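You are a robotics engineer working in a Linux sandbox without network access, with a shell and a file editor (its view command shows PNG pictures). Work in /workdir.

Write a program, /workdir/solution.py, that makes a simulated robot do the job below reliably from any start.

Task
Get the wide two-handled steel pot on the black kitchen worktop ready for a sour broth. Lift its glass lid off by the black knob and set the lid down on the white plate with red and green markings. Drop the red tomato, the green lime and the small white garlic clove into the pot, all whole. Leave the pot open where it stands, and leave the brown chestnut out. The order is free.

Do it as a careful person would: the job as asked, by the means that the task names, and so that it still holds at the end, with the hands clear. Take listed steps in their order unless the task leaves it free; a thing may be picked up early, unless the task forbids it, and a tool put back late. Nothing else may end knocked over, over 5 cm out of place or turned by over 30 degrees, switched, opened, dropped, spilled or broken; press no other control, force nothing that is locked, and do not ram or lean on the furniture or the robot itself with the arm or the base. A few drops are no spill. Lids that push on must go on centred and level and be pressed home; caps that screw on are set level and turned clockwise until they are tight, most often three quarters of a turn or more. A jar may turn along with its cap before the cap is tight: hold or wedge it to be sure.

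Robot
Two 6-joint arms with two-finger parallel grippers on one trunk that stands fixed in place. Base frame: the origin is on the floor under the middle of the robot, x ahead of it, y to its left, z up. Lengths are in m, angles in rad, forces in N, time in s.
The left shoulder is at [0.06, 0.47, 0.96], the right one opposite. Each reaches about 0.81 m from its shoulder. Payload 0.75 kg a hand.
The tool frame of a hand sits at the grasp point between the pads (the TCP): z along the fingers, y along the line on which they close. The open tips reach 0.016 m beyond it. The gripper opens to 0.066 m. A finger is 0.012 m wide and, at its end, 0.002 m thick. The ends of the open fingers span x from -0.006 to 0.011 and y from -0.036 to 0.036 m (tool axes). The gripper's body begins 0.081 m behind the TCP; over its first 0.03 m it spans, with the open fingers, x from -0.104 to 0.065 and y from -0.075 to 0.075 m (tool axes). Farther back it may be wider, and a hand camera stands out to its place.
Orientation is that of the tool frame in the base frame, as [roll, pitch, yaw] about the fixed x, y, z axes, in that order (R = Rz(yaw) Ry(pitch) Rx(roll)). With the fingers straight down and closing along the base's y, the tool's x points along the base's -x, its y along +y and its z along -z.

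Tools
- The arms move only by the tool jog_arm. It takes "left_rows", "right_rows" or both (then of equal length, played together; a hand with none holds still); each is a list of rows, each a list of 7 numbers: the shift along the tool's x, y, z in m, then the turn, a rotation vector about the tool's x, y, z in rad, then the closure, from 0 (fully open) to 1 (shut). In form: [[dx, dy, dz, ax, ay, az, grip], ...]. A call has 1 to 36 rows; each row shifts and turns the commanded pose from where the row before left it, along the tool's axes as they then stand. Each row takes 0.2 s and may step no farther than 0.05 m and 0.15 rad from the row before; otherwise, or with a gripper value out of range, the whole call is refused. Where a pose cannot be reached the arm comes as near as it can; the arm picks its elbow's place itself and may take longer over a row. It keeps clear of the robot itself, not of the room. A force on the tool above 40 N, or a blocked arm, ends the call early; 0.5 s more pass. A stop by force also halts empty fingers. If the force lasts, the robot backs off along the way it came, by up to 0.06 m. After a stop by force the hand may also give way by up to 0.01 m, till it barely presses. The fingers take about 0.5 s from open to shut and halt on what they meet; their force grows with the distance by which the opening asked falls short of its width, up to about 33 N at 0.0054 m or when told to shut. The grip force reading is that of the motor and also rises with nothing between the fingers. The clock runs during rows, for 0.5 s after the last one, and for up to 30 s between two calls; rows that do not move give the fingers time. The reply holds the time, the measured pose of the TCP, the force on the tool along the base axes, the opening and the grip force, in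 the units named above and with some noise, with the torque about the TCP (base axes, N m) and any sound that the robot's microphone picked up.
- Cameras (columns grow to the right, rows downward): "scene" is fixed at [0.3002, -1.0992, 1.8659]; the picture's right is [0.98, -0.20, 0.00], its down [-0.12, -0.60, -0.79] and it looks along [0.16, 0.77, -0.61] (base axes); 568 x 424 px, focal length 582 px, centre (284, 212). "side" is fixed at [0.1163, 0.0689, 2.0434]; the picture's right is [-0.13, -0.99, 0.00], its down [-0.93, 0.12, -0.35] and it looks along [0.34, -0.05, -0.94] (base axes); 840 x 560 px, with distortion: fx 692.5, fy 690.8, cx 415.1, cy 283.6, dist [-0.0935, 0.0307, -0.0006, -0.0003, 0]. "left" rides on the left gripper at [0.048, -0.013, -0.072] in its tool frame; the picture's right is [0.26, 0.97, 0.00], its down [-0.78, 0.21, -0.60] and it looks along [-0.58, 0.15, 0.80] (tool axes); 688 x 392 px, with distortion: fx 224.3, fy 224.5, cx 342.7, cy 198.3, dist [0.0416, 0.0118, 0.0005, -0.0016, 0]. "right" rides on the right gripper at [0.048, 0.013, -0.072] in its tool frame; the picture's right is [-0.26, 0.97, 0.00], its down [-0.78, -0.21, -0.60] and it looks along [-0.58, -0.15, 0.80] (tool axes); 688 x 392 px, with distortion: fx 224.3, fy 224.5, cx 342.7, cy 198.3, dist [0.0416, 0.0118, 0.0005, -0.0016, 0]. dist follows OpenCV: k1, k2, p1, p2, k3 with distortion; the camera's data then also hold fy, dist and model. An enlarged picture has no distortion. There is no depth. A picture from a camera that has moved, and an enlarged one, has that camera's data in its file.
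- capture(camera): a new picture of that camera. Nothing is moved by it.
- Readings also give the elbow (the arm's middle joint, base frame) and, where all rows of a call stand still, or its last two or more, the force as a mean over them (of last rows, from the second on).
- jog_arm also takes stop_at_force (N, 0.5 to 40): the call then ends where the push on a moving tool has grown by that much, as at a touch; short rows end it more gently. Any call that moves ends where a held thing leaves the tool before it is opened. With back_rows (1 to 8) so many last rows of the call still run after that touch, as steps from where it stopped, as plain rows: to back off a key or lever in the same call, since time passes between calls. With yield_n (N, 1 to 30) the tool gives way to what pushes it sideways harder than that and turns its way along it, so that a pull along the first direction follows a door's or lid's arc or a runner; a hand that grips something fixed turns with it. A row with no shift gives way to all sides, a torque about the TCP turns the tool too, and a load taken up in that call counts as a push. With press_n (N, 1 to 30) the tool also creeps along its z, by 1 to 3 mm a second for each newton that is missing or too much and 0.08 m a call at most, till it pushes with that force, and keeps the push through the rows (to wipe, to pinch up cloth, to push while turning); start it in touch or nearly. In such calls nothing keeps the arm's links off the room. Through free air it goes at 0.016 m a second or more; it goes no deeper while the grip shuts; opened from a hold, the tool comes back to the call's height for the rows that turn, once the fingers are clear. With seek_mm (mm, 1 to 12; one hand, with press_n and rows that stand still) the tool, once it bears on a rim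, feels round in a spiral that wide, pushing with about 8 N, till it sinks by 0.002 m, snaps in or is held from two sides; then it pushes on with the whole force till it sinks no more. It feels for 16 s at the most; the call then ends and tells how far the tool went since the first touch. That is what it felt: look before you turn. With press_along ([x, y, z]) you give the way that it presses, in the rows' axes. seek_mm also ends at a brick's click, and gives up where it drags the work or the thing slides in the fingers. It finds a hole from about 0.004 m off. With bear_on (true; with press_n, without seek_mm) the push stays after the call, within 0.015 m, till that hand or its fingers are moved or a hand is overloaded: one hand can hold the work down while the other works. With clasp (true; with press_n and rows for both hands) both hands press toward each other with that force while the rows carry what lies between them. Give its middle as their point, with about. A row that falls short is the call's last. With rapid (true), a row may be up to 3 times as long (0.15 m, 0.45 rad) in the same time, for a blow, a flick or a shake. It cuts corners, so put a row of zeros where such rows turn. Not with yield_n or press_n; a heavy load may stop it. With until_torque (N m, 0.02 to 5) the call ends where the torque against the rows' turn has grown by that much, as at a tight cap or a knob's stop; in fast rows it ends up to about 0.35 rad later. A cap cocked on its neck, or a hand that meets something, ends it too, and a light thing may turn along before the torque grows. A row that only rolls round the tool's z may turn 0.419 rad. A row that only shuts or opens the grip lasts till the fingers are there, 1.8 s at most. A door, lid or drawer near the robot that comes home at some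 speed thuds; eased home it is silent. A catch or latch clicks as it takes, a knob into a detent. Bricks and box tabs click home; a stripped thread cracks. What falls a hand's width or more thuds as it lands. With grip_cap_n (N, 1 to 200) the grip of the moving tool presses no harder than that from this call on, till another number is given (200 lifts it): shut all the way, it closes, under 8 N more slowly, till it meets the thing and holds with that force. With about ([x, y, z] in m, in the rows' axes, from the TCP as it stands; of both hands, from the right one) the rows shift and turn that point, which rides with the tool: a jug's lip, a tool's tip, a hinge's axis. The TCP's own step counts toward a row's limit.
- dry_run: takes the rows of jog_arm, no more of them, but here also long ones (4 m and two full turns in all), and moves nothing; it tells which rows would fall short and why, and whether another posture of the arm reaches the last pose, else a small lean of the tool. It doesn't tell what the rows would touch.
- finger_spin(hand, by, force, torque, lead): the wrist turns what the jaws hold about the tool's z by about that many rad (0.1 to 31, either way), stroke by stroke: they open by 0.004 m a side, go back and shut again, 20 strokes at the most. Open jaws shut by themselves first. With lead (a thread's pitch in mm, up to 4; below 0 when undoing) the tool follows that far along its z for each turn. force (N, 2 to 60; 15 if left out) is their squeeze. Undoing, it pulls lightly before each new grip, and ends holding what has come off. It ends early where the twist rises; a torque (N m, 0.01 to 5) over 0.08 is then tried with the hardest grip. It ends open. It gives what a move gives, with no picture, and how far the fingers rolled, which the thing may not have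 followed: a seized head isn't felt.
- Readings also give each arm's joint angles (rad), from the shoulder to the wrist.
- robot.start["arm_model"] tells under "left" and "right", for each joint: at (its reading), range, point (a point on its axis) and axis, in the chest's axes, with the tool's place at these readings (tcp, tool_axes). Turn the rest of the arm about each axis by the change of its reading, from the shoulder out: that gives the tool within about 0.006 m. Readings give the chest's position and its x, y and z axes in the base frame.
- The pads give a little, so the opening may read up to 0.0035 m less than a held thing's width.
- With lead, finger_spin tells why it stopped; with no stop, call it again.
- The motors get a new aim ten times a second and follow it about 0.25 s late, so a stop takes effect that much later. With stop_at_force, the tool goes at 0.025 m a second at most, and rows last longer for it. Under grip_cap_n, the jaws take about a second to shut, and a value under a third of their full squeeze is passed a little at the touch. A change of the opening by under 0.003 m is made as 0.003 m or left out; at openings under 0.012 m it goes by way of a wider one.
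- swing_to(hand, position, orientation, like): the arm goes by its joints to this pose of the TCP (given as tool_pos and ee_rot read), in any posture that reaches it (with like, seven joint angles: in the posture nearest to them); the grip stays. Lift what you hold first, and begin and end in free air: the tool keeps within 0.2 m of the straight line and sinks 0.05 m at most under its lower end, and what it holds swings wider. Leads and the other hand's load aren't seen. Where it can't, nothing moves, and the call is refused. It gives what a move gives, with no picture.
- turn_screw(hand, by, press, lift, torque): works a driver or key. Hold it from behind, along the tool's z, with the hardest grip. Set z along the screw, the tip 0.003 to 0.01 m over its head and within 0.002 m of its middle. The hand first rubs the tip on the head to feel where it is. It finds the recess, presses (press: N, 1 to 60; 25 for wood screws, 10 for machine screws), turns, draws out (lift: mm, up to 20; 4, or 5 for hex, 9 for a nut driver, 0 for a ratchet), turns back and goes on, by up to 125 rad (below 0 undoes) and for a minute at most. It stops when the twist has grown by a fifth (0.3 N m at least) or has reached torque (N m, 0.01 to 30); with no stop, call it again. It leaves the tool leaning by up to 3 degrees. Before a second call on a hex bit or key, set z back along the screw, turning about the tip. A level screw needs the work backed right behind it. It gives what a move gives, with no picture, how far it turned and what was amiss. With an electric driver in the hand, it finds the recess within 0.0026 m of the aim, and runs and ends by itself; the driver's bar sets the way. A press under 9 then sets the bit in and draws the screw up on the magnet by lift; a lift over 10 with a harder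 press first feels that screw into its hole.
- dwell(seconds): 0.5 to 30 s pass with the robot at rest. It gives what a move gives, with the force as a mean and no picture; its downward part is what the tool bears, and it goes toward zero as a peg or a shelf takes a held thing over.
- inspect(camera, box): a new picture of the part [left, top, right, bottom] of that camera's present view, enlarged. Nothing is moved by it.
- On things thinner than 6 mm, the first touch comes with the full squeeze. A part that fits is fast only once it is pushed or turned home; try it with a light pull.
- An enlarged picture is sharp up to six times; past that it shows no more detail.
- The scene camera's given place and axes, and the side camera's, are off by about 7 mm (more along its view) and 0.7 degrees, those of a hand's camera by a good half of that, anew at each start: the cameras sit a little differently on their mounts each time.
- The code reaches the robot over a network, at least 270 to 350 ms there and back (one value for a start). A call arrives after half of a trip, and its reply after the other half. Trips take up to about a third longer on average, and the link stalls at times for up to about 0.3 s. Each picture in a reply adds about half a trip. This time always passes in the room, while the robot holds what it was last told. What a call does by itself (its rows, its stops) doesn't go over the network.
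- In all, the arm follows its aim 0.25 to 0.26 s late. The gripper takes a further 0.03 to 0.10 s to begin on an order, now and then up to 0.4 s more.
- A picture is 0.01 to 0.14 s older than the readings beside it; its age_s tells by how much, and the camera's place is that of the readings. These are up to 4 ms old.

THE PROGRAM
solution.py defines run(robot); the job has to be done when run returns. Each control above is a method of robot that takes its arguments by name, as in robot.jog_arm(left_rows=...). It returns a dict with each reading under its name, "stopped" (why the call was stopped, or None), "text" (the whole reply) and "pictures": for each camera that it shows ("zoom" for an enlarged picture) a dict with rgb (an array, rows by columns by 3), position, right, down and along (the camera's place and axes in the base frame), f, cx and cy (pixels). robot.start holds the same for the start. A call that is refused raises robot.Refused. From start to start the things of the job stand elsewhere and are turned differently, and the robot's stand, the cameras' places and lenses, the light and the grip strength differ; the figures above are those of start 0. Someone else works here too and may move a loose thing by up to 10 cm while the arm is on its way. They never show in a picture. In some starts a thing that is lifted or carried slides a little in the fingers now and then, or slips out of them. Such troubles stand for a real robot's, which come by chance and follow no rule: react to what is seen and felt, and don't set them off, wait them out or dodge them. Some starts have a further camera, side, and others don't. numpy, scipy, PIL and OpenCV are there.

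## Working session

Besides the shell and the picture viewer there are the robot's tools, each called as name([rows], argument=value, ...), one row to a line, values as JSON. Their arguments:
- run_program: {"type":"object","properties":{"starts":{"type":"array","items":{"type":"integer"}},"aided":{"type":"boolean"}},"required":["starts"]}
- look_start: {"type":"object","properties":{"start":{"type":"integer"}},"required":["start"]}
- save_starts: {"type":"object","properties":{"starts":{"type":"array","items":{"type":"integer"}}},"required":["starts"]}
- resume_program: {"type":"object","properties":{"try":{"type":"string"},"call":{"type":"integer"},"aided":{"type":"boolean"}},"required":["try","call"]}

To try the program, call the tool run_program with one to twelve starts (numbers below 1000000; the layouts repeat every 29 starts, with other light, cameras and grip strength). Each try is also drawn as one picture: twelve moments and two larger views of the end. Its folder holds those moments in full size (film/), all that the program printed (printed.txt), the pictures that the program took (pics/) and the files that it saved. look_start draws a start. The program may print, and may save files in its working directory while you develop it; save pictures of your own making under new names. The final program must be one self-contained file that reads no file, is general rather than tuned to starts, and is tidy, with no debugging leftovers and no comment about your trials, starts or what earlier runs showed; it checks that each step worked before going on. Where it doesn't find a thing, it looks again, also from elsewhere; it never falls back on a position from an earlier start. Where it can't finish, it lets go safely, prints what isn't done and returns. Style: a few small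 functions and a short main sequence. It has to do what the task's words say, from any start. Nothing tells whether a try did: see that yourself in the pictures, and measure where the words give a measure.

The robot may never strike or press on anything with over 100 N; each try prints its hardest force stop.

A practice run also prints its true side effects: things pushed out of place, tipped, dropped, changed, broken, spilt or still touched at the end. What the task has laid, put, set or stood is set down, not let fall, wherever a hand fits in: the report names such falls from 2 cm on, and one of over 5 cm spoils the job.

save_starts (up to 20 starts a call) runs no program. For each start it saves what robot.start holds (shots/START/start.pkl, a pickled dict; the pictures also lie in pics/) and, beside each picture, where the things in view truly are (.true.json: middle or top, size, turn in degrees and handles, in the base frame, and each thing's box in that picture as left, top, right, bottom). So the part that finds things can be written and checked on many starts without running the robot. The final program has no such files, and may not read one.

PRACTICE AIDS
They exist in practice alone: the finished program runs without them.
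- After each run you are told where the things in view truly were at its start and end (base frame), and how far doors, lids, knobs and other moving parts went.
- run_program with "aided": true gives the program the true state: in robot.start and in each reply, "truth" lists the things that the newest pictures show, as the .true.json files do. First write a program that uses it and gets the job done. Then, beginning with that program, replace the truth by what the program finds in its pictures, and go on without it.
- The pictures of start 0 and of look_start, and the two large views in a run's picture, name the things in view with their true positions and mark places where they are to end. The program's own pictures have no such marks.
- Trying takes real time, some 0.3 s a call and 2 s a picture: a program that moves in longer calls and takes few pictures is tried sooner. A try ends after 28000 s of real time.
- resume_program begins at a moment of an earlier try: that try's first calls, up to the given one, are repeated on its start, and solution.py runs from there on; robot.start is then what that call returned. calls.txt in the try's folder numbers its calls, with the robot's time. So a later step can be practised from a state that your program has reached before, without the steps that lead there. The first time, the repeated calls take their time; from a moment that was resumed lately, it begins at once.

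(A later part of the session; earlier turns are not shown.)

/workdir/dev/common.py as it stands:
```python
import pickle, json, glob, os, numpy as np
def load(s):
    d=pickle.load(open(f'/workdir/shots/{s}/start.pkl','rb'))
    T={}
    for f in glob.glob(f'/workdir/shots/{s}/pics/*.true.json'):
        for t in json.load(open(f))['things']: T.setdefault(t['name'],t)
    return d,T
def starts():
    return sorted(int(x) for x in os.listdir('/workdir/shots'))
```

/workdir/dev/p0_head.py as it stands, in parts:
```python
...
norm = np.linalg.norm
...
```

```bash
cd /workdir/runs; cut -c1-175 010_start0/notes.txt
```

```text
[1]   move l travel [0.38, 0.47, 1.17] err [-6.4, 1.1, 8.9] bend 1.82 sag [1.8, -8.7, 2.2] w 0.0659
[2] camera shift [-3.7, 2.0, 3.7]
[3]   move r travel [0.38, -0.47, 1.17] err [-5.7, 0.3, 8.2] bend 1.82 sag [2.9, -8.0, 5.2] w 0.0659
[4] camera shift [-3.3, -0.7, -4.3]
[6]   see lid True ([0.588, -0.149, 1.052], 0.56, [2.5, -1.1, 0.0]) 
[10]   see plate True ([0.587, -0.357, 0.942], 0.61, [-2.7, 0.7, 0.0]) 
[12]   see tomato True ([0.627, 0.056, 0.943], 0.65, [5.0, -0.2, 0.0]) 
[14]   see lime True ([0.525, 0.158, 0.943], 0.63, [4.7, -1.0, 0.0]) 
[16]   see garlic True ([0.506, 0.398, 0.927], 0.5, [9.3, 1.2, 0.0]) 
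[18]   see lid True ([0.588, -0.149, 1.052], 0.56, [2.5, -1.1, 0.0]) 
[18]   see plate True ([0.589, -0.357, 0.942], 0.61, [-0.7, 0.7, 0.0]) 
[18]   see tomato True ([0.627, 0.056, 0.943], 0.65, [5.0, -0.3, 0.0]) 
[18]   see lime True ([0.524, 0.158, 0.943], 0.63, [4.3, -0.6, 0.0]) 
[18]   see garlic True ([0.506, 0.398, 0.927], 0.5, [9.3, 1.2, 0.0]) 
[18]   see chestnut True ([0.7, 0.135, 0.929], 0.74, '') 
[18] STEP move_lid right lid tilt 58 bend 1.24 room 0.034 cpu 8.5
[19]   move r travel [0.486, -0.211, 1.12] err [3.8, 0.5, -10.2] bend 1.59 sag [0.8, 15.1, -1.1] w 0.0659
[20]   move r travel [0.486, -0.211, 1.055] err [-0.4, -0.2, -0.7] bend 1.76 sag [2.1, 14.9, -0.2] w 0.0659
[22]   see lid True ([0.588, -0.149, 1.052], 0.56, [2.8, -1.1, 0.0]) 
[22]   see plate True ([0.594, -0.355, 0.942], 0.58, [4.1, 2.7, 0.0]) 
[22]   see tomato True ([0.627, 0.056, 0.943], 0.65, [5.0, -0.3, 0.0]) 
[22]   see lime True ([0.525, 0.158, 0.943], 0.63, [4.7, -0.6, 0.0]) 
[22]   see garlic True ([0.506, 0.398, 0.927], 0.5, [9.3, 1.2, 0.0]) 
[22]   see chestnut True ([0.701, 0.136, 0.929], 0.76, [2.6, 2.8, 0.0]) 
[23] LOOK knob [0.589, -0.154, 1.038] score 0.41 range 0.208 from guess [1.6, -4.8, -14.0] ('from truth', [4.1, -5.9, -14.0])
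[24]   move r settle [0.539, -0.184, 1.041] err [0.1, 0.0, 0.3] bend 1.56 sag [3.9, 14.7, -0.7] w 0.0659
[25] LOOK knob [0.585, -0.155, 1.043] score 0.40 range 0.143 from guess [-4.3, -1.1, 4.7] ('from truth', [-0.2, -7.0, -9.3])
[26]   move r settle [0.558, -0.171, 1.045] err [1.2, 0.9, 0.6] bend 1.44 sag [3.2, 18.2, -5.8] w 0.0659
[27] LOOK knob [0.585, -0.154, 1.044] score 0.38 range 0.120 from guess [0.7, 1.0, 1.3] ('from truth', [0.5, -5.9, -8.0])
[28]   move r settle [0.587, -0.153, 1.047] err [-0.3, -0.5, -1.8] bend 1.29 sag [3.1, 18.6, -2.0] w 0.0659
[29] GRIP right 1.0 w 0.0422 [0.586, -0.152, 1.045]
[30]   move r settle [0.586, -0.152, 1.087] err [0.1, 1.6, -5.2] bend 1.18 sag [2.6, 26.3, 0.2] w 0.0422
[31]   move r carry [0.593, -0.359, 1.087] err [-0.4, 0.3, 4.9] bend 1.45 sag [0.9, 20.2, -0.9] w 0.0422
[33]   see plate True ([0.587, -0.355, 0.942], 0.55, [-3.3, 2.8, 0.0]) 
[34]   move r settle [0.593, -0.359, 1.004] err [0.3, -2.0, -0.7] bend 1.62 sag [-2.5, 20.9, 0.7] w 0.0422
[35]   move r set_down [0.593, -0.359, 0.978] err [0.7, 0.4, 11.6] bend 1.66 sag [0.7, 1.9, -4.9] w 0.0422
[36] GRIP right 0.0 w 0.0659 [0.594, -0.358, 0.979]
[37]   move r set_down [0.543, -0.39, 1.021] err [-2.5, 1.2, -4.8] bend 1.81 sag [1.6, 4.3, 5.5] w 0.0659
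[38]   move r travel [0.54, -0.389, 1.12] err [1.1, -1.1, 1.9] bend 1.56 sag [-2.2, 5.6, 1.1] w 0.0659
[39]   move r travel [0.38, -0.47, 1.17] err [-3.6, 1.9, 2.4] bend 1.82 sag [9.8, -7.7, 3.4] w 0.0659
[41]   see lid True ([0.598, -0.352, 0.989], 0.59, [4.6, 10.9, -1.0]) 
[41]   see plate True ([0.584, -0.353, 0.942], 0.44, [-6.4, 4.8, 0.0]) 
[41]   see pot True ([0.586, -0.149, 1.005], 0.56, [0.5, -0.6, 0.0]) 
[41]   see tomato True ([0.627, 0.056, 0.943], 0.65, [4.9, -0.4, 0.0]) 
[41]   see lime True ([0.524, 0.158, 0.943], 0.63, [4.3, -0.7, 0.0]) 
[41]   see garlic True ([0.506, 0.398, 0.927], 0.51, [9.3, 1.2, 0.0]) 
[41]   see chestnut True ([0.701, 0.136, 0.929], 0.75, [2.6, 2.8, 0.0]) 
[41] STEP drop_food left tomato tilt 50 bend 0.60 room 0.024 cpu 4.6
[42]   move l travel [0.539, 0.075, 1.12] err [0.5, -2.8, -17.0] bend 0.70 sag [-1.9, 17.9, 0.3] w 0.0659
[43]   move l travel [0.539, 0.075, 1.022] err [0.1, -2.2, -1.1] bend 1.04 sag [-2.2, 19.0, 5.1] w 0.0659
[45]   see pot True ([0.586, -0.149, 1.005], 0.56, [0.5, -0.6, 0.0]) 
[45]   see plate True ([0.584, -0.353, 0.942], 0.43, [-5.6, 5.3, 0.0]) 
[45]   see tomato True ([0.622, 0.058, 0.943], 0.51, [0.0, 1.6, 0.0]) 
[45]   see lime True ([0.523, 0.16, 0.943], 0.4, [3.3, 0.8, 0.0]) 
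[45]   see garlic True ([0.506, 0.398, 0.927], 0.51, [9.3, 1.2, 0.0]) 
[45]   see chestnut True ([0.7, 0.135, 0.929], 0.75, [1.8, 2.4, 0.0]) 
[46] LOOK tomato [0.622, 0.066, 0.941] score 0.55 range 0.187 from guess [-4.6, 10.2, -1.8] ('from truth', [0.4, 9.8, -1.8])
[47]   move l settle [0.579, 0.075, 0.982] err [0.4, 0.2, 1.0] bend 0.94 sag [-1.2, 19.1, 0.7] w 0.0659
[48] LOOK tomato [0.625, 0.064, 0.94] score 0.52 range 0.139 from guess [2.4, -1.8, -1.6] ('from truth', [2.8, 8.0, -3.4])
[49]   move l settle [0.602, 0.069, 0.963] err [0.1, -0.3, -1.5] bend 0.84 sag [-0.0, 18.5, 7.4] w 0.0659
[50] LOOK tomato [0.626, 0.063, 0.94] score 0.42 range 0.110 from guess [1.0, -1.4, 0.4] ('from truth', [3.8, 6.5, -3.1])
[51]   move l settle [0.628, 0.062, 0.942] err [0.6, 1.5, -0.1] bend 0.65 sag [-0.4, 25.7, -9.2] w 0.0659
[52] GRIP left 1.0 w 0.0514 [0.629, 0.063, 0.942]
[53]   move l settle [0.609, 0.077, 1.06] err [2.1, 0.8, -4.9] bend 0.51 sag [3.6, 31.9, -6.1] w 0.0514
[54]   move l carry [0.554, -0.104, 1.06] err [-2.5, -1.7, 5.4] bend 0.51 sag [-0.3, 25.6, -4.1] w 0.0514
[56]   see pot True ([0.586, -0.149, 1.005], 0.54, [1.0, -1.1, 0.0]) 
[57]   move l settle [0.559, -0.11, 1.032] err [0.4, 0.6, -3.0] bend 0.50 sag [1.1, 28.8, -6.9] w 0.0514
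[58] GRIP left 0.0 w 0.0659 [0.561, -0.109, 1.031]
[59]   move l travel [0.542, -0.088, 1.12] err [1.4, 0.5, -1.2] bend 0.50 sag [-0.5, 31.4, -7.7] w 0.0659
[60]   move l travel [0.38, 0.47, 1.17] err [-8.5, -3.4, 8.6] bend 1.83 sag [8.6, -8.9, 4.2] w 0.0659
[62]   see lid True ([0.598, -0.352, 0.989], 0.59, [4.6, 10.9, -1.0]) 
[62]   see plate True ([0.583, -0.353, 0.942], 0.44, [-7.1, 4.8, 0.0]) 
[62]   see pot True ([0.586, -0.149, 1.005], 0.56, [0.5, -0.6, 0.0]) 
[62]   see tomato False  in pot
[62]   see lime True ([0.525, 0.158, 0.943], 0.63, [4.8, -0.8, 0.0]) 
[62]   see garlic True ([0.506, 0.398, 0.927], 0.5, [9.3, 1.2, 0.0]) 
[62]   see chestnut True ([0.701, 0.136, 0.929], 0.76, [2.6, 2.8, 0.0]) 
[62] STEP drop_food left lime tilt 32 bend 0.95 room 0.035 cpu 3.0
[63]   move l travel [0.518, 0.225, 1.12] err [2.5, -1.7, -13.7] bend 0.50 sag [-1.4, 11.7, 6.7] w 0.0659
[64]   move l travel [0.529, 0.219, 1.046] err [2.4, 2.1, -3.1] bend 0.79 sag [1.5, 13.7, 11.6] w 0.0659
[66]   see pot True ([0.586, -0.149, 1.005], 0.56, [0.5, -0.6, 0.0]) 
[66]   see plate True ([0.584, -0.353, 0.942], 0.44, [-5.7, 4.8, 0.0]) 
[66]   see lime True ([0.524, 0.158, 0.943], 0.63, [4.3, -0.8, 0.0]) 
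[66]   see garlic False  
[66]   see chestnut True ([0.701, 0.136, 0.929], 0.75, [2.6, 2.8, 0.0]) 
[67] LOOK lime [0.519, 0.169, 0.946] score 0.67 range 0.181 from guess [-5.7, 10.8, 3.4] ('from truth', [-1.0, 10.1, 3.4])
[68]   move l settle [0.521, 0.198, 0.999] err [-0.1, -2.6, 2.6] bend 0.94 sag [-0.2, 17.2, 0.1] w 0.0659
[69] LOOK lime [0.519, 0.167, 0.945] score 0.66 range 0.138 from guess [0.4, -2.5, -1.7] ('from truth', [-0.6, 7.6, 1.7])
[70]   move l settle [0.52, 0.181, 0.974] err [0.4, 0.4, -1.4] bend 0.98 sag [0.5, 20.2, -0.7] w 0.0659
[71] LOOK lime [0.52, 0.162, 0.941] score 0.55 range 0.116 from guess [0.4, -5.0, -3.2] ('from truth', [-0.1, 2.5, -1.5])
[72]   move l settle [0.52, 0.159, 0.943] err [-0.4, 0.3, -1.8] bend 0.99 sag [0.3, 24.2, -2.8] w 0.0659
[73] GRIP left 1.0 w 0.0448 [0.52, 0.158, 0.94]
[74]   move l settle [0.52, 0.158, 1.06] err [-0.8, -0.9, 0.4] bend 0.62 sag [-3.3, 17.0, 7.5] w 0.0448
[75]   move l carry [0.55, -0.108, 1.06] err [2.8, 1.7, -4.6] bend 0.50 sag [1.3, 25.7, -2.3] w 0.0448
[77]   see pot True ([0.586, -0.149, 1.005], 0.53, [0.5, -0.6, 0.0]) 
[78]   move l settle [0.555, -0.114, 1.033] err [0.2, 0.9, -0.6] bend 0.50 sag [3.2, 22.4, 5.5] w 0.0448
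[79] GRIP left 0.0 w 0.0655 [0.556, -0.114, 1.036]
[80]   move l travel [0.538, -0.093, 1.12] err [-2.0, -3.9, -1.3] bend 0.49 sag [-1.7, 35.1, -16.0] w 0.0655
[81]   move l travel [0.38, 0.47, 1.17] err [-8.8, 3.4, 7.3] bend 1.84 sag [13.3, -7.8, 2.1] w 0.0655
[83]   see lid True ([0.598, -0.353, 0.989], 0.59, [4.9, 9.6, -1.0]) 
[83]   see plate True ([0.584, -0.353, 0.942], 0.44, [-6.2, 5.3, 0.0]) 
[83]   see pot True ([0.585, -0.149, 1.005], 0.49, [0.0, -1.1, 0.0]) 
[83]   see tomato True ([0.568, -0.144, 0.943], 0.33, [6.9, -3.0, -7.0]) in pot
[83]   see lime True ([0.591, -0.089, 0.943], 0.38, [5.3, -4.2, -4.0]) in pot
[83]   see garlic True ([0.506, 0.398, 0.927], 0.51, [9.3, 1.2, 0.0]) 
[83]   see chestnut True ([0.701, 0.136, 0.929], 0.76, [2.6, 2.8, 0.0]) 
[83] STEP drop_food left garlic tilt 32 bend 1.82 room 0.030 cpu 3.5
[84]   move l travel [0.439, 0.409, 1.12] err [2.9, 1.5, -6.4] bend 1.56 sag [6.6, 7.1, 4.8] w 0.0655
[85]   move l travel [0.439, 0.409, 1.042] err [0.8, -0.5, -0.7] bend 1.80 sag [6.0, 12.1, 1.2] w 0.0655
[87]   see pot True ([0.586, -0.149, 1.005], 0.48, [0.5, -1.1, 0.0]) 
[87]   see plate True ([0.583, -0.354, 0.942], 0.44, [-7.3, 4.3, 0.0]) 
[87]   see garlic True ([0.506, 0.399, 0.927], 0.51, [9.3, 1.7, 0.0]) 
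[87]   see chestnut True ([0.7, 0.136, 0.929], 0.77, [2.2, 2.8, 0.0]) 
[88] LOOK clove [0.493, 0.4, 0.924] score 0.72 range 0.198 from guess [-13.7, 2.1, -3.2] ('from truth', [-4.4, 3.3, -3.2])
[89]   move l settle [0.457, 0.406, 0.988] err [-1.0, -2.3, 0.7] bend 1.89 sag [-1.0, 9.0, 2.2] w 0.0655
[90] LOOK clove [0.494, 0.399, 0.924] score 0.68 range 0.151 from guess [1.8, -1.1, -0.2] ('from truth', [-2.6, 2.2, -3.4])
[91]   move l settle [0.473, 0.403, 0.964] err [1.5, -0.7, 0.5] bend 1.87 sag [-0.5, 12.6, -3.4] w 0.0655
[92] LOOK clove [0.495, 0.399, 0.924] score 0.66 range 0.121 from guess [0.4, -0.0, 0.5] ('from truth', [-2.2, 2.2, -2.9])
[93]   move l settle [0.49, 0.4, 0.937] err [-1.0, 0.1, -0.1] bend 1.87 sag [0.5, 9.4, 1.7] w 0.0655
[94] GRIP left 1.0 w 0.0163 [0.492, 0.4, 0.937]
[95]   move l settle [0.492, 0.4, 1.06] err [-1.1, -0.2, 2.0] bend 1.58 sag [-4.0, 3.7, 2.3] w 0.0163
[96]   move l carry [0.544, -0.11, 1.06] err [4.4, -0.6, -13.4] bend 0.52 sag [-2.0, 32.0, -17.4] w 0.0163
[98]   see pot True ([0.586, -0.149, 1.005], 0.48, [0.5, -1.1, 0.0]) 
[99]   move l settle [0.544, -0.11, 1.032] err [-1.1, 0.4, -5.8] bend 0.63 sag [-1.6, 32.1, -6.2] w 0.0163
[100]   move l settle [0.544, -0.11, 1.032] err [1.0, -0.6, 4.2] bend 0.61 sag [-1.5, 33.1, -12.2] w 0.0163
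[101] GRIP left 0.0 w 0.0659 [0.544, -0.111, 1.039]
[102]   move l travel [0.534, -0.098, 1.12] err [-2.7, -1.0, -3.6] bend 0.52 sag [-4.5, 30.6, -3.9] w 0.0659
[103]   move l travel [0.38, 0.47, 1.17] err [-7.1, -2.5, 10.9] bend 1.83 sag [-11.7, -6.7, 1.8] w 0.0659
[105]   see lid True ([0.597, -0.352, 0.989], 0.59, [4.3, 10.9, -1.0]) 
[105]   see plate True ([0.583, -0.353, 0.942], 0.43, [-6.9, 4.8, 0.0]) 
[105]   see pot True ([0.586, -0.149, 1.005], 0.48, [0.5, -1.1, 0.0]) 
[105]   see tomato False  in pot
[105]   see lime True ([0.592, -0.089, 0.943], 0.38, [6.3, -4.2, -4.0]) in pot
[105]   see garlic False  in pot
[105]   see chestnut True ([0.701, 0.136, 0.929], 0.76, [2.6, 2.8, 0.0]) 
```

View /workdir/runs/010_start3/film.png

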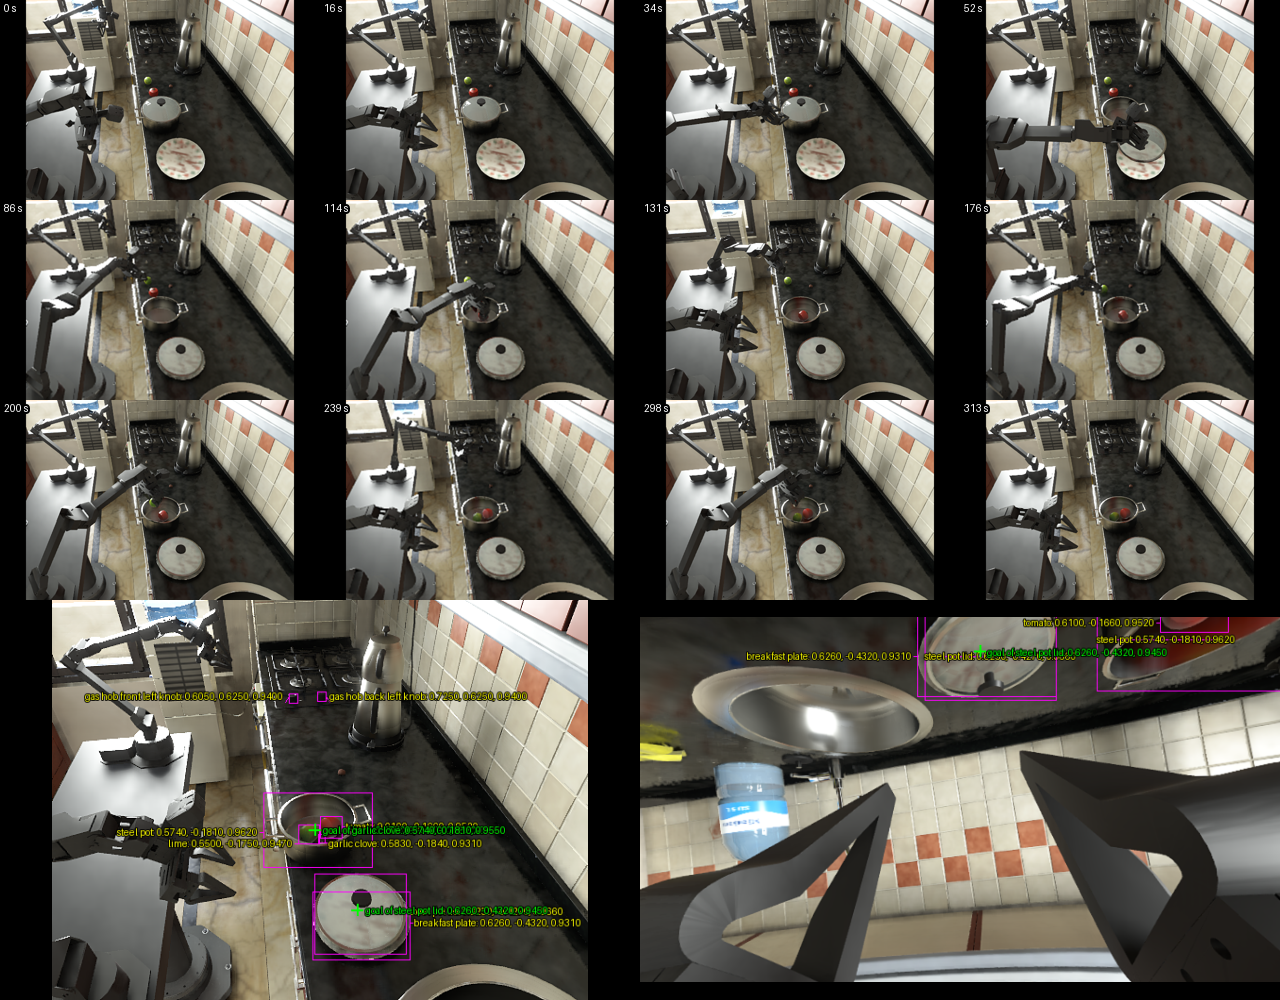

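```bash
cd /workdir/dev; cat > trk.py <<'E'
import pickle,sys,numpy as np
# when did things truly move
for run in sys.argv[1:]:
    L=pickle.load(open(f'/workdir/runs/{run}/log.pkl','rb')); last={}
    for e in L:
        for t in e.get('truth') or []:
            c=np.array(t['centre']); n=t['name']
            if n in last and np.linalg.norm(c-last[n][1])>0.0025 and n.split()[0] not in ('gas','dishwasher','oven'):
                print(run,'calls %d-%d'%(last[n][0],e['n']),n,(1000*(c-last[n][1])).round(),'->',c.round(3),'yaw',t.get('yaw'))
            last[n]=(e['n'],c)
E
python trk.py 010_start3; grep -v "see " ../runs/010_start3/notes.txt | cut -c1-150 | sed -n '5,45p'
```

```text
010_start3 calls 29-30 steel pot lid [-1.  1. 35.] -> [ 0.583 -0.181  1.063] yaw -90.0
010_start3 calls 30-31 steel pot lid [  41. -249.    4.] -> [ 0.624 -0.43   1.067] yaw -90.0
010_start3 calls 33-34 steel pot lid [  0.   0. -82.] -> [ 0.625 -0.43   0.985] yaw -89.0
010_start3 calls 34-35 steel pot lid [-3.  6.  0.] -> [ 0.622 -0.424  0.985] yaw -89.0
010_start3 calls 35-36 steel pot lid [ 4. -4.  1.] -> [ 0.626 -0.428  0.986] yaw -89.0
010_start3 calls 36-37 steel pot lid [ -1.   1. -20.] -> [ 0.625 -0.427  0.966] yaw -89.0
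010_start3 calls 54-55 tomato [-22. -25. 106.] -> [0.556 0.008 1.051] yaw 2.0
010_start3 calls 55-56 tomato [  -5. -212.   14.] -> [ 0.551 -0.204  1.065] yaw -8.0
010_start3 calls 58-59 tomato [ 30.   9. -92.] -> [ 0.579 -0.196  0.973] yaw -9.0
010_start3 calls 59-60 tomato [-1.  5.  4.] -> [ 0.578 -0.191  0.977] yaw -8.0
010_start3 calls 60-61 tomato [ 18.   8. -25.] -> [ 0.596 -0.183  0.952] yaw -45.0
010_start3 calls 78-79 lime [-15.   3.  73.] -> [0.546 0.168 1.016] yaw -91.0
010_start3 calls 79-80 lime [-52. -68.   7.] -> [0.494 0.1   1.023] yaw -99.0
010_start3 calls 80-81 lime [ 27. -20. -72.] -> [0.521 0.08  0.951] yaw -100.0
010_start3 calls 81-82 lime [ 5. -5. 13.] -> [0.526 0.075 0.964] yaw -99.0
010_start3 calls 82-83 lime [ -2.   4. -21.] -> [0.524 0.079 0.943] yaw -98.0
010_start3 calls 102-103 lime [-12. -18. 110.] -> [0.513 0.059 1.054] yaw -100.0
010_start3 calls 103-104 lime [  39. -254.    9.] -> [ 0.552 -0.195  1.063] yaw -117.0
010_start3 calls 106-107 tomato [25. 12.  0.] -> [ 0.621 -0.171  0.952] yaw -95.0
010_start3 calls 106-107 lime [ 24.   4. -92.] -> [ 0.575 -0.191  0.972] yaw -123.0
010_start3 calls 107-108 lime [0. 5. 7.] -> [ 0.575 -0.186  0.979] yaw -124.0
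010_start3 calls 108-109 lime [-10.   1. -32.] -> [ 0.565 -0.185  0.947] yaw -113.0
010_start3 calls 124-125 garlic clove [-1. -2. 82.] -> [0.581 0.427 1.013] yaw 67.0
010_start3 calls 125-126 garlic clove [ -63. -395.   -4.] -> [0.518 0.032 1.009] yaw 25.0
010_start3 calls 126-127 garlic clove [ 15.  -9. -52.] -> [0.533 0.023 0.957] yaw 27.0
010_start3 calls 127-128 garlic clove [ -3.  -3. -11.] -> [0.53  0.02  0.946] yaw 26.0
010_start3 calls 128-129 garlic clove [2. 1. 9.] -> [0.532 0.021 0.955] yaw 26.0
010_start3 calls 129-130 garlic clove [ -3.   0. -14.] -> [0.529 0.021 0.941] yaw 26.0
010_start3 calls 130-131 garlic clove [  5.  -1. -10.] -> [0.534 0.02  0.931] yaw 26.0
010_start3 calls 148-149 garlic clove [-18. -22. 114.] -> [ 5.160e-01 -1.000e-03  1.045e+00] yaw 25.0
010_start3 calls 149-150 garlic clove [  36. -201.    8.] -> [ 0.552 -0.202  1.053] yaw 18.0
010_start3 calls 152-153 lime [ 4.  0. -1.] -> [ 0.569 -0.185  0.946] yaw -115.0
010_start3 calls 152-153 garlic clove [ 33.   5. -79.] -> [ 0.585 -0.197  0.975] yaw 17.0
010_start3 calls 155-156 lime [-8.  6.  1.] -> [ 0.561 -0.177  0.947] yaw -130.0
010_start3 calls 155-156 garlic clove [  9.   7. -42.] -> [ 0.594 -0.187  0.931] yaw 56.0
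010_start3 calls 156-157 tomato [-12.   5.   0.] -> [ 0.61  -0.166  0.952] yaw -94.0
010_start3 calls 156-157 steel pot [-11.   3.   0.] -> [ 0.574 -0.181  0.962] yaw 2.0
010_start3 calls 156-157 lime [-11.   2.   0.] -> [ 0.55  -0.175  0.947] yaw -128.0
010_start3 calls 156-157 garlic clove [-11.   3.   0.] -> [ 0.583 -0.184  0.931] yaw 68.0
[18] STEP move_lid right lid tilt 58 bend 1.33 room 0.034 cpu 8.5
[19]   move r travel [0.485, -0.244, 1.12] err [4.3, 2.4, -9.8] bend 1.65 sag [6.2, 14.3, 0.5] w 0.0660
[20]   move r travel [0.485, -0.244, 1.055] err [1.3, -2.3, -2.0] bend 1.82 sag [-2.1, 17.5, 1.0] w 0.0660
[23] LOOK knob [0.585, -0.188, 1.06] score 0.47 range 0.207 from guess [-4.8, 0.4, 8.3] ('from truth', [-0.4, -4.1, 8.3])
[24]   move r settle [0.533, -0.216, 1.063] err [-1.4, -0.9, -0.3] bend 1.60 sag [-0.6, 13.1, 5.7] w 0.0660
[25] LOOK knob [0.585, -0.185, 1.058] score 0.45 range 0.153 from guess [0.5, 2.9, -2.0] ('from truth', [0.1, -1.2, 6.3])
[26]   move r settle [0.557, -0.2, 1.061] err [0.7, 0.4, -0.3] bend 1.47 sag [-0.2, 17.1, -1.9] w 0.0660
[27] LOOK knob [0.584, -0.186, 1.057] score 0.43 range 0.121 from guess [-0.8, -0.7, -1.0] ('from truth', [-0.7, -1.8, 5.3])
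[28]   move r settle [0.586, -0.185, 1.06] err [0.4, 1.9, 0.3] bend 1.33 sag [3.5, 21.3, -9.9] w 0.0660
[29] GRIP right 1.0 w 0.0406 [0.586, -0.182, 1.061]
[30]   move r settle [0.586, -0.182, 1.1] err [-1.0, 1.4, -4.1] bend 1.23 sag [5.5, 23.6, -2.4] w 0.0406
[31]   move r carry [0.627, -0.432, 1.1] err [-0.4, -2.0, 0.2] bend 1.29 sag [1.8, 19.3, 6.6] w 0.0406
[34]   move r settle [0.627, -0.432, 1.017] err [1.4, -3.1, 0.0] bend 1.46 sag [-1.3, 21.3, 3.4] w 0.0406
[35]   move r settle [0.627, -0.432, 1.017] err [-1.9, 2.5, 0.5] bend 1.47 sag [1.8, 16.2, 8.8] w 0.0406
[36]   move r settle [0.627, -0.432, 1.017] err [1.1, -1.0, 1.3] bend 1.46 sag [2.6, 15.9, 4.5] w 0.0406
[37]   move r set_down [0.627, -0.432, 0.991] err [1.1, -1.4, 5.9] bend 1.50 sag [-1.4, 10.3, -0.7] w 0.0406
[38] GRIP right 0.0 w 0.0660 [0.628, -0.435, 0.993]
[39]   move r set_down [0.575, -0.46, 1.034] err [-1.4, 2.2, -1.2] bend 1.65 sag [4.1, 6.8, 6.3] w 0.0660
[40]   move r travel [0.573, -0.458, 1.12] err [0.9, -0.5, 0.5] bend 1.43 sag [3.2, 10.6, -1.3] w 0.0660
[41]   move r travel [0.38, -0.47, 1.17] err [-4.1, 0.1, 3.3] bend 1.82 sag [2.3, -6.4, 2.7] w 0.0660
[43] STEP drop_food right tomato tilt 50 bend 0.49 room 0.023 cpu 12.8
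[44]   move r travel [0.505, -0.016, 1.12] err [2.5, 3.2, -17.8] bend 0.71 sag [4.7, 23.1, -0.3] w 0.0660
[45]   move r travel [0.505, -0.016, 1.022] err [1.5, -0.8, 1.4] bend 1.04 sag [2.0, 23.1, -3.7] w 0.0660
[48] LOOK tomato [0.574, 0.036, 0.95] score 0.49 range 0.193 from guess [-7.1, 3.7, 7.2] ('from truth', [-4.3, 3.8, 7.2])
[49]   move r settle [0.536, 0.013, 0.991] err [-0.6, -0.4, -0.9] bend 0.83 sag [3.1, 24.4, -6.5] w 0.0660
[50] LOOK tomato [0.573, 0.034, 0.95] score 0.45 range 0.143 from guess [-0.9, -2.0, -0.1] ('from truth', [-5.1, 1.8, 7.1])
[51]   move r settle [0.553, 0.021, 0.974] err [0.8, 0.6, 0.2] bend 0.72 sag [0.7, 27.6, -12.8] w 0.0660
[52] LOOK tomato [0.574, 0.033, 0.95] score 0.42 range 0.119 from guess [1.3, -0.5, -0.3] ('from truth', [-3.8, 1.3, 6.7])
[53]   move r settle [0.576, 0.034, 0.952] err [0.1, -0.5, -1.8] bend 0.53 sag [0.2, 25.4, -1.8] w 0.0660
[54] GRIP right 1.0 w 0.0515 [0.577, 0.034, 0.95]
[55]   move r settle [0.552, 0.01, 1.06] err [1.7, -0.6, -2.5] bend 0.50 sag [-1.5, 34.6, -12.6] w 0.0514
[56]   move r carry [0.553, -0.204, 1.06] err [-1.1, 3.0, 8.7] bend 0.51 sag [4.2, 15.3, -3.7] w 0.0514
[59]   move r settle [0.579, -0.19, 0.982] err [1.0, -3.0, -6.4] bend 0.58 sag [0.9, 32.0, -15.5] w 0.0514
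[60]   move r settle [0.579, -0.19, 0.982] err [0.3, 2.2, -1.5] bend 0.59 sag [1.0, 37.2, -19.4] w 0.0514
[61] GRIP right 0.0 w 0.0660 [0.579, -0.188, 0.982]
[62]   move r travel [0.517, -0.221, 1.12] err [-3.7, 2.8, 6.4] bend 0.50 sag [8.6, 27.1, -23.4] w 0.0660
[63]   move r travel [0.38, -0.47, 1.17] err [-7.7, -0.6, 1.7] bend 1.85 sag [5.8, -9.1, 2.7] w 0.0660
[65] STEP relay_food left lime tilt 32 bend 0.69 room 0.035 cpu 3.9
[66]   move l travel [0.475, 0.157, 1.12] err [3.4, -4.0, -11.4] bend 0.48 sag [-1.5, 30.1, -23.4] w 0.0660
[67]   move l travel [0.511, 0.129, 1.046] err [-1.0, 0.9, -0.7] bend 0.48 sag [0.3, 26.0, -16.4] w 0.0660
[70] LOOK lime [0.56, 0.15, 0.957] score 0.51 range 0.186 from guess [-5.4, -8.4, 14.1] ('from truth', [-0.2, -16.4, 14.1])
```

```bash
cd /workdir/dev; grep -v "see " ../runs/010_start3/notes.txt | cut -c1-150 | sed -n '46,200p' | grep -E "^\[(7[0-9]|8[0-9]|12[0-9]|13[0-9]|14[0-9]|15[0-9])\]"; grep "see " ../runs/010_start3/notes.txt | grep -E "pot|False" | cut -c1-120
```

```text
[71]   move l settle [0.534, 0.136, 1.01] err [0.2, 0.5, -2.8] bend 0.56 sag [-0.5, 22.2, 1.8] w 0.0660
[72] LOOK lime [0.559, 0.151, 0.952] score 0.50 range 0.145 from guess [-0.8, 1.6, -4.8] ('from truth', [-1.0, -14.8, 9.3])
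[73]   move l settle [0.546, 0.144, 0.982] err [-0.1, 0.2, -2.6] bend 0.63 sag [1.2, 22.8, 7.3] w 0.0660
[74] LOOK lime [0.557, 0.151, 0.95] score 0.46 range 0.117 from guess [-1.6, 0.2, -1.8] ('from truth', [-2.6, -14.6, 7.5])
[75]   move l settle [0.56, 0.153, 0.952] err [1.0, 1.4, 3.3] bend 0.67 sag [2.9, 20.1, 2.7] w 0.0660
[76]   move l settle [0.56, 0.153, 0.952] err [-1.7, -1.5, -2.8] bend 0.69 sag [-0.0, 19.8, 11.1] w 0.0660
[77]   move l settle [0.56, 0.153, 0.952] err [0.9, 1.2, 1.7] bend 0.67 sag [2.1, 22.2, 1.0] w 0.0660
[78] GRIP left 1.0 w 0.0508 [0.562, 0.155, 0.955]
[79]   move l travel [0.55, 0.163, 1.03] err [-2.2, -2.7, -1.7] bend 0.53 sag [-3.9, 19.1, 12.1] w 0.0508
[80]   move l travel [0.496, 0.09, 1.03] err [-1.0, 0.3, 6.0] bend 0.50 sag [-4.9, 17.7, -5.5] w 0.0508
[81]   move l travel [0.525, 0.065, 0.982] err [2.6, -1.4, -3.0] bend 0.17 sag [-1.6, 32.6, -25.2] w 0.0508
[82]   move l settle [0.525, 0.065, 0.972] err [1.7, 0.8, -2.3] bend 0.26 sag [-1.8, 46.8, -41.9] w 0.0508
[83]   move l set_down [0.525, 0.065, 0.946] err [-0.4, 2.7, 10.2] bend 0.44 sag [0.4, 15.6, -14.8] w 0.0508
[84] GRIP left 0.0 w 0.0658 [0.525, 0.069, 0.956]
[85]   move l set_down [0.49, 0.053, 1.011] err [-0.6, -2.2, -10.7] bend 0.19 sag [-4.2, 47.3, -39.6] w 0.0658
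[86]   move l travel [0.43, 0.108, 1.12] err [-2.1, 1.9, 1.2] bend 0.55 sag [-4.6, 20.8, 1.0] w 0.0658
[87]   move l travel [0.38, 0.47, 1.17] err [-5.9, -0.3, 9.0] bend 1.82 sag [-2.4, -5.3, -2.0] w 0.0658
[89] STEP drop_food right lime tilt 50 bend 0.63 room 0.024 cpu 4.3
[120] LOOK clove [0.587, 0.427, 0.935] score 0.64 range 0.159 from guess [-1.1, -1.5, -3.7] ('from truth', [4.8, -1.4, 7.9])
[121]   move l settle [0.565, 0.428, 0.976] err [-0.0, 1.2, 0.3] bend 1.51 sag [1.4, 15.9, -1.5] w 0.0658
[122] LOOK clove [0.585, 0.426, 0.934] score 0.64 range 0.130 from guess [-2.0, -1.0, -1.0] ('from truth', [2.8, -2.4, 6.9])
[123]   move l settle [0.58, 0.426, 0.947] err [0.0, 1.5, 0.3] bend 1.49 sag [4.1, 17.2, -6.8] w 0.0658
[124] GRIP left 1.0 w 0.0166 [0.583, 0.426, 0.947]
[125]   move l travel [0.583, 0.426, 1.03] err [-1.0, -1.5, 0.2] bend 1.32 sag [-2.6, 9.7, 6.3] w 0.0166
[126]   move l travel [0.517, 0.022, 1.03] err [-1.0, -0.0, -4.0] bend 0.50 sag [-0.6, 22.7, -9.8] w 0.0166
[127]   move l travel [0.529, 0.01, 0.977] err [1.9, 1.9, -2.0] bend 0.58 sag [0.5, 23.2, -4.3] w 0.0166
[128]   move l settle [0.529, 0.01, 0.967] err [-0.9, -1.2, -3.5] bend 0.61 sag [-0.9, 27.8, -2.5] w 0.0166
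[129]   move l settle [0.529, 0.01, 0.967] err [1.1, 0.8, 5.6] bend 0.60 sag [0.1, 24.1, -12.6] w 0.0166
[130]   move l settle [0.529, 0.01, 0.967] err [-1.5, 0.2, -8.1] bend 0.64 sag [0.9, 23.1, 14.2] w 0.0166
[131]   move l set_down [0.529, 0.01, 0.941] err [2.3, -0.8, 7.7] bend 0.67 sag [1.7, 18.8, 1.8] w 0.0166
[132] GRIP left 0.0 w 0.0653 [0.527, 0.006, 0.946]
[133]   move l set_down [0.502, 0.036, 1.006] err [-1.6, 0.2, -2.4] bend 0.80 sag [1.2, 24.5, -4.9] w 0.0658
[134]   move l travel [0.479, 0.058, 1.12] err [0.2, -0.6, 1.8] bend 0.51 sag [1.4, 20.4, -0.9] w 0.0658
[135]   move l travel [0.38, 0.47, 1.17] err [-5.4, -1.3, 9.6] bend 1.82 sag [2.1, -6.1, -3.1] w 0.0658
[137] STEP drop_food right garlic tilt 39 bend 0.68 room 0.026 cpu 7.7
[138]   move r travel [0.467, -0.025, 1.12] err [4.9, 1.8, -15.1] bend 0.62 sag [3.2, 31.8, -19.3] w 0.0659
[139]   move r travel [0.467, -0.025, 1.033] err [-0.8, -0.8, -0.5] bend 1.00 sag [3.4, 26.2, -7.6] w 0.0659
[142] LOOK clove [0.53, 0.027, 0.933] score 0.61 range 0.210 from guess [-5.6, 6.5, 5.9] ('from truth', [-4.3, 5.6, 5.9])
[143]   move r settle [0.493, 0.002, 0.992] err [-2.3, 2.5, 0.4] bend 0.85 sag [8.2, 26.0, -7.9] w 0.0659
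[144] LOOK clove [0.533, 0.026, 0.929] score 0.56 range 0.162 from guess [3.6, -0.3, -3.5] ('from truth', [-0.7, 5.3, 2.5])
[145]   move r settle [0.511, 0.011, 0.968] err [2.0, -2.3, -1.1] bend 0.77 sag [2.2, 26.7, -7.0] w 0.0659
[146] LOOK clove [0.531, 0.024, 0.93] score 0.46 range 0.127 from guess [-2.0, -2.4, 1.0] ('from truth', [-2.7, 2.8, 3.5])
[147]   move r settle [0.526, 0.02, 0.943] err [0.3, -0.1, -0.4] bend 0.68 sag [1.4, 26.7, -5.8] w 0.0659
[148] GRIP right 1.0 w 0.0166 [0.528, 0.02, 0.943]
[149]   move r settle [0.509, 0.0, 1.06] err [1.4, -1.4, -1.9] bend 0.51 sag [-2.6, 29.2, -5.8] w 0.0166
[150]   move r carry [0.551, -0.204, 1.06] err [-0.6, 4.0, 5.3] bend 0.49 sag [4.4, 31.3, -25.6] w 0.0166
[153]   move r settle [0.58, -0.188, 0.978] err [3.9, -6.2, 8.0] bend 0.60 sag [-4.4, 14.1, -17.7] w 0.0164
[154]   move r settle [0.58, -0.188, 0.978] err [2.6, -5.0, 7.3] bend 0.58 sag [-12.4, 9.0, -31.6] w 0.0164
[155]   move r settle [0.58, -0.188, 0.978] err [3.9, -3.6, 6.4] bend 0.60 sag [-20.2, -2.2, -29.3] w 0.0164
[156] GRIP right 0.0 w 0.0660 [0.571, -0.175, 0.96]
[157]   move r travel [0.504, -0.214, 1.12] err [-6.5, 14.8, -20.0] bend 0.53 sag [3.4, 29.1, -17.8] w 0.0660
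[158]   move r travel [0.38, -0.47, 1.17] err [-7.8, -0.9, 4.9] bend 1.84 sag [4.7, -7.4, -0.2] w 0.0660
[43]   see pot True ([0.589, -0.185, 1.005], 0.36, [4.4, -0.6, 0.0]) 
[47]   see pot True ([0.589, -0.185, 1.005], 0.37, [4.4, -1.1, 0.0]) 
[58]   see pot True ([0.591, -0.189, 1.005], 0.34, [6.4, -5.1, 0.0]) 
[65]   see pot True ([0.589, -0.185, 1.005], 0.35, [4.4, -0.6, 0.0]) 
[65]   see tomato True ([0.602, -0.185, 0.943], 0.41, [5.7, -1.6, -8.0]) in pot
[69]   see pot True ([0.589, -0.186, 1.005], 0.34, [3.9, -2.1, 0.0]) 
[89]   see pot True ([0.589, -0.185, 1.005], 0.35, [4.4, -0.6, 0.0]) 
[89]   see tomato True ([0.602, -0.185, 0.943], 0.41, [5.7, -1.6, -8.0]) in pot
[93]   see pot True ([0.589, -0.185, 1.005], 0.37, [4.4, -1.1, 0.0]) 
[106]   see pot True ([0.592, -0.189, 1.005], 0.35, [7.3, -5.1, 0.0]) 
[113]   see pot True ([0.589, -0.185, 1.005], 0.36, [4.4, -1.1, 0.0]) 
[113]   see tomato True ([0.63, -0.173, 0.943], 0.43, [8.0, -1.7, -8.0]) in pot
[113]   see lime True ([0.572, -0.189, 0.943], 0.47, [6.9, -4.0, -4.0]) in pot
[117]   see pot True ([0.589, -0.185, 1.005], 0.35, [3.9, -1.1, 0.0]) 
[137]   see pot True ([0.589, -0.185, 1.005], 0.36, [4.4, -1.1, 0.0]) 
[137]   see tomato True ([0.63, -0.173, 0.943], 0.43, [7.6, -2.0, -8.0]) in pot
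[137]   see lime True ([0.571, -0.189, 0.943], 0.47, [6.4, -4.0, -4.0]) in pot
[141]   see pot True ([0.589, -0.185, 1.005], 0.37, [4.4, -1.1, 0.0]) 
[152]   see pot True ([0.592, -0.19, 1.005], 0.35, [7.3, -5.6, 0.0]) 
[160]   see pot True ([0.576, -0.184, 1.005], 0.37, [2.5, -2.7, 0.0]) 
[160]   see tomato True ([0.617, -0.168, 0.943], 0.43, [7.1, -2.3, -8.0]) in pot
[160]   see lime True ([0.557, -0.18, 0.943], 0.43, [7.0, -4.6, -4.0]) in pot
[160]   see garlic False  in pot
```

```bash
cd /workdir/dev; python - <<'E'
import pickle,numpy as np
L=pickle.load(open('/workdir/runs/010_start3/log.pkl','rb'))
for e in L[77:87]:
    t=[t['centre'] for t in e.get('truth') or [] if t['name']=='lime']
    print(e['n'],e['time_s'],e['left_tool_pos'],e['left_joint angles'],e['left_contact_force'],t)
for e in L[150:158]:
    if 'right_tool_pos' in e: print(e['n'],e['time_s'],e['right_tool_pos'],e['right_contact_force'])
E
cat t_plan.py
```

```text
77 144.0 [0.5606, 0.1538, 0.9538] [0.733, 0.756, 0.0, 0.864, -0.538, 1.354, 1.297] [-22.0, 18.6, -5.5] [[0.56, 0.166, 0.943]]
78 146.6 [0.5621, 0.1551, 0.955] [0.733, 0.756, 0.0, 0.86, -0.546, 1.354, 1.295] [-10.9, 9.0, -0.3] [[0.561, 0.165, 0.943]]
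79 148.4 [0.548, 0.1598, 1.0283] [0.742, 0.695, 0.0, 0.728, -0.531, 1.524, 1.199] [-0.8, 2.4, -9.2] [[0.546, 0.168, 1.016]]
80 150.0 [0.495, 0.0904, 1.036] [0.89, 0.696, 0.0, 0.696, -0.524, 1.546, 1.197] [3.2, -3.3, -3.8] [[0.494, 0.1, 1.023]]
81 151.7 [0.5273, 0.0638, 0.9791] [0.876, 0.977, 0.0, 0.358, -0.517, 1.587, 1.148] [-14.9, 18.9, -4.5] [[0.521, 0.08, 0.951]]
82 152.9 [0.5264, 0.066, 0.9698] [0.88, 0.944, 0.0, 0.456, -0.532, 1.541, 1.187] [22.7, -27.2, 4.3] [[0.526, 0.075, 0.964]]
83 154.9 [0.5243, 0.0679, 0.9563] [0.876, 0.873, 0.0, 0.641, -0.527, 1.426, 1.253] [7.1, -7.3, 0.8] [[0.524, 0.079, 0.943]]
84 156.7 [0.5249, 0.0687, 0.9559] [0.874, 0.873, 0.0, 0.642, -0.529, 1.426, 1.251] [13.7, -16.9, 4.5] [[0.524, 0.079, 0.943]]
85 158.8 [0.4891, 0.0505, 1.0007] [0.946, 0.925, 0.0, 0.387, -0.539, 1.663, 1.178] [-16.7, 21.5, -6.6] [[0.524, 0.079, 0.943]]
86 161.2 [0.4283, 0.1097, 1.1212] [0.974, 0.497, 0.0, 0.749, -0.545, 1.724, 1.169] [16.9, -23.6, 11.6] [[0.524, 0.079, 0.943]]
150 297.5 [0.5508, -0.1997, 1.0653] [6.2, 4.0, -3.2]
153 301.7 [0.5835, -0.1947, 0.9865] [3.5, 1.5, 12.3]
154 302.8 [0.5822, -0.1935, 0.9858] [-11.9, -11.8, 6.3]
155 303.8 [0.5835, -0.1921, 0.9849] [13.1, 0.0, 21.8]
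156 305.8 [0.5713, -0.1753, 0.9605] [0.9, 0.9, 3.8]
157 308.5 [0.4972, -0.1995, 1.1] [-1.3, -1.2, -7.3]
from common import *
import time,sys
exec(''.join(open(f).read() for f in ('p0_head.py','p1_motion.py','p3_plan.py')))
class Rb: pass
def things_of(T):
    th={}
    for n,k in dict(tomato='tomato',lime='lime',garlic='garlic clove',pot='steel pot',plate='breakfast plate').items():
        th[n]=Thing(np.array([*T[k]['centre'][:2],HEIGHT[n]]),turn('z',np.radians(T[k]['yaw'])))
    th['lid']=Thing(th['pot'].place*LEVEL+KNOB_ON_POT*UP)
    return th
def desc(a,n,c,p,th): return '%s%s c%.1f t%.0f g%.0f b%.2f '%(n[0],a.side[0].upper(),c,np.degrees(np.arccos(-p[1][2,2])),1000*room(way_in(a,p),without(th,n)),a.joints(p)[2])
if __name__=='__main__':
  for s in eval(sys.argv[1]):
    d,T=load(s); r=Rb(); r.start=d; th=things_of(T); t0=time.time(); A=[Arm(r,x) for x in ('left','right')]
    c,p=plan_grasp(A[1],'lid',th); line='%2d '%s+(desc(A[1],'Lid',c,p,th) if p else 'NO LID')
    th['lid']=Thing(th['plate'].place*LEVEL+KNOB_ON_PLATE*UP); todo=list(FOODS)
    while todo:
        c,p,a,n=min(((*plan_grasp(a,n,th),a,n) for n in todo for a in A),key=lambda x:x[0]+(x[2].side=='left')*0.5); todo.remove(n)
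        if p is None: line+='| NO '+n; continue
        line+='| '+desc(a,n,c,p,th); dp=plan_drop(a,n,th)
        if dp is None:
            q=plan_relay(a,A[1],n,th,p)
            if q is None: line+='NO RELAY'
            else:
                th[n]=Thing(q[0]*LEVEL+HEIGHT[n]*UP); c,p=plan_grasp(A[1],n,th); line+='RELAY %s '%q[0][:2].round(2)+(desc(A[1],n,c,p,th) if p else 'NO'); a=A[1]; dp=plan_drop(a,n,th)
        if dp is not None: line+='z%.0f b%.2f'%(1000*(dp[0][2]-POT_RIM),a.joints(dp)[2])
        del th[n]
    print(line,'%.1fs'%(time.time()-t0),flush=True)
```

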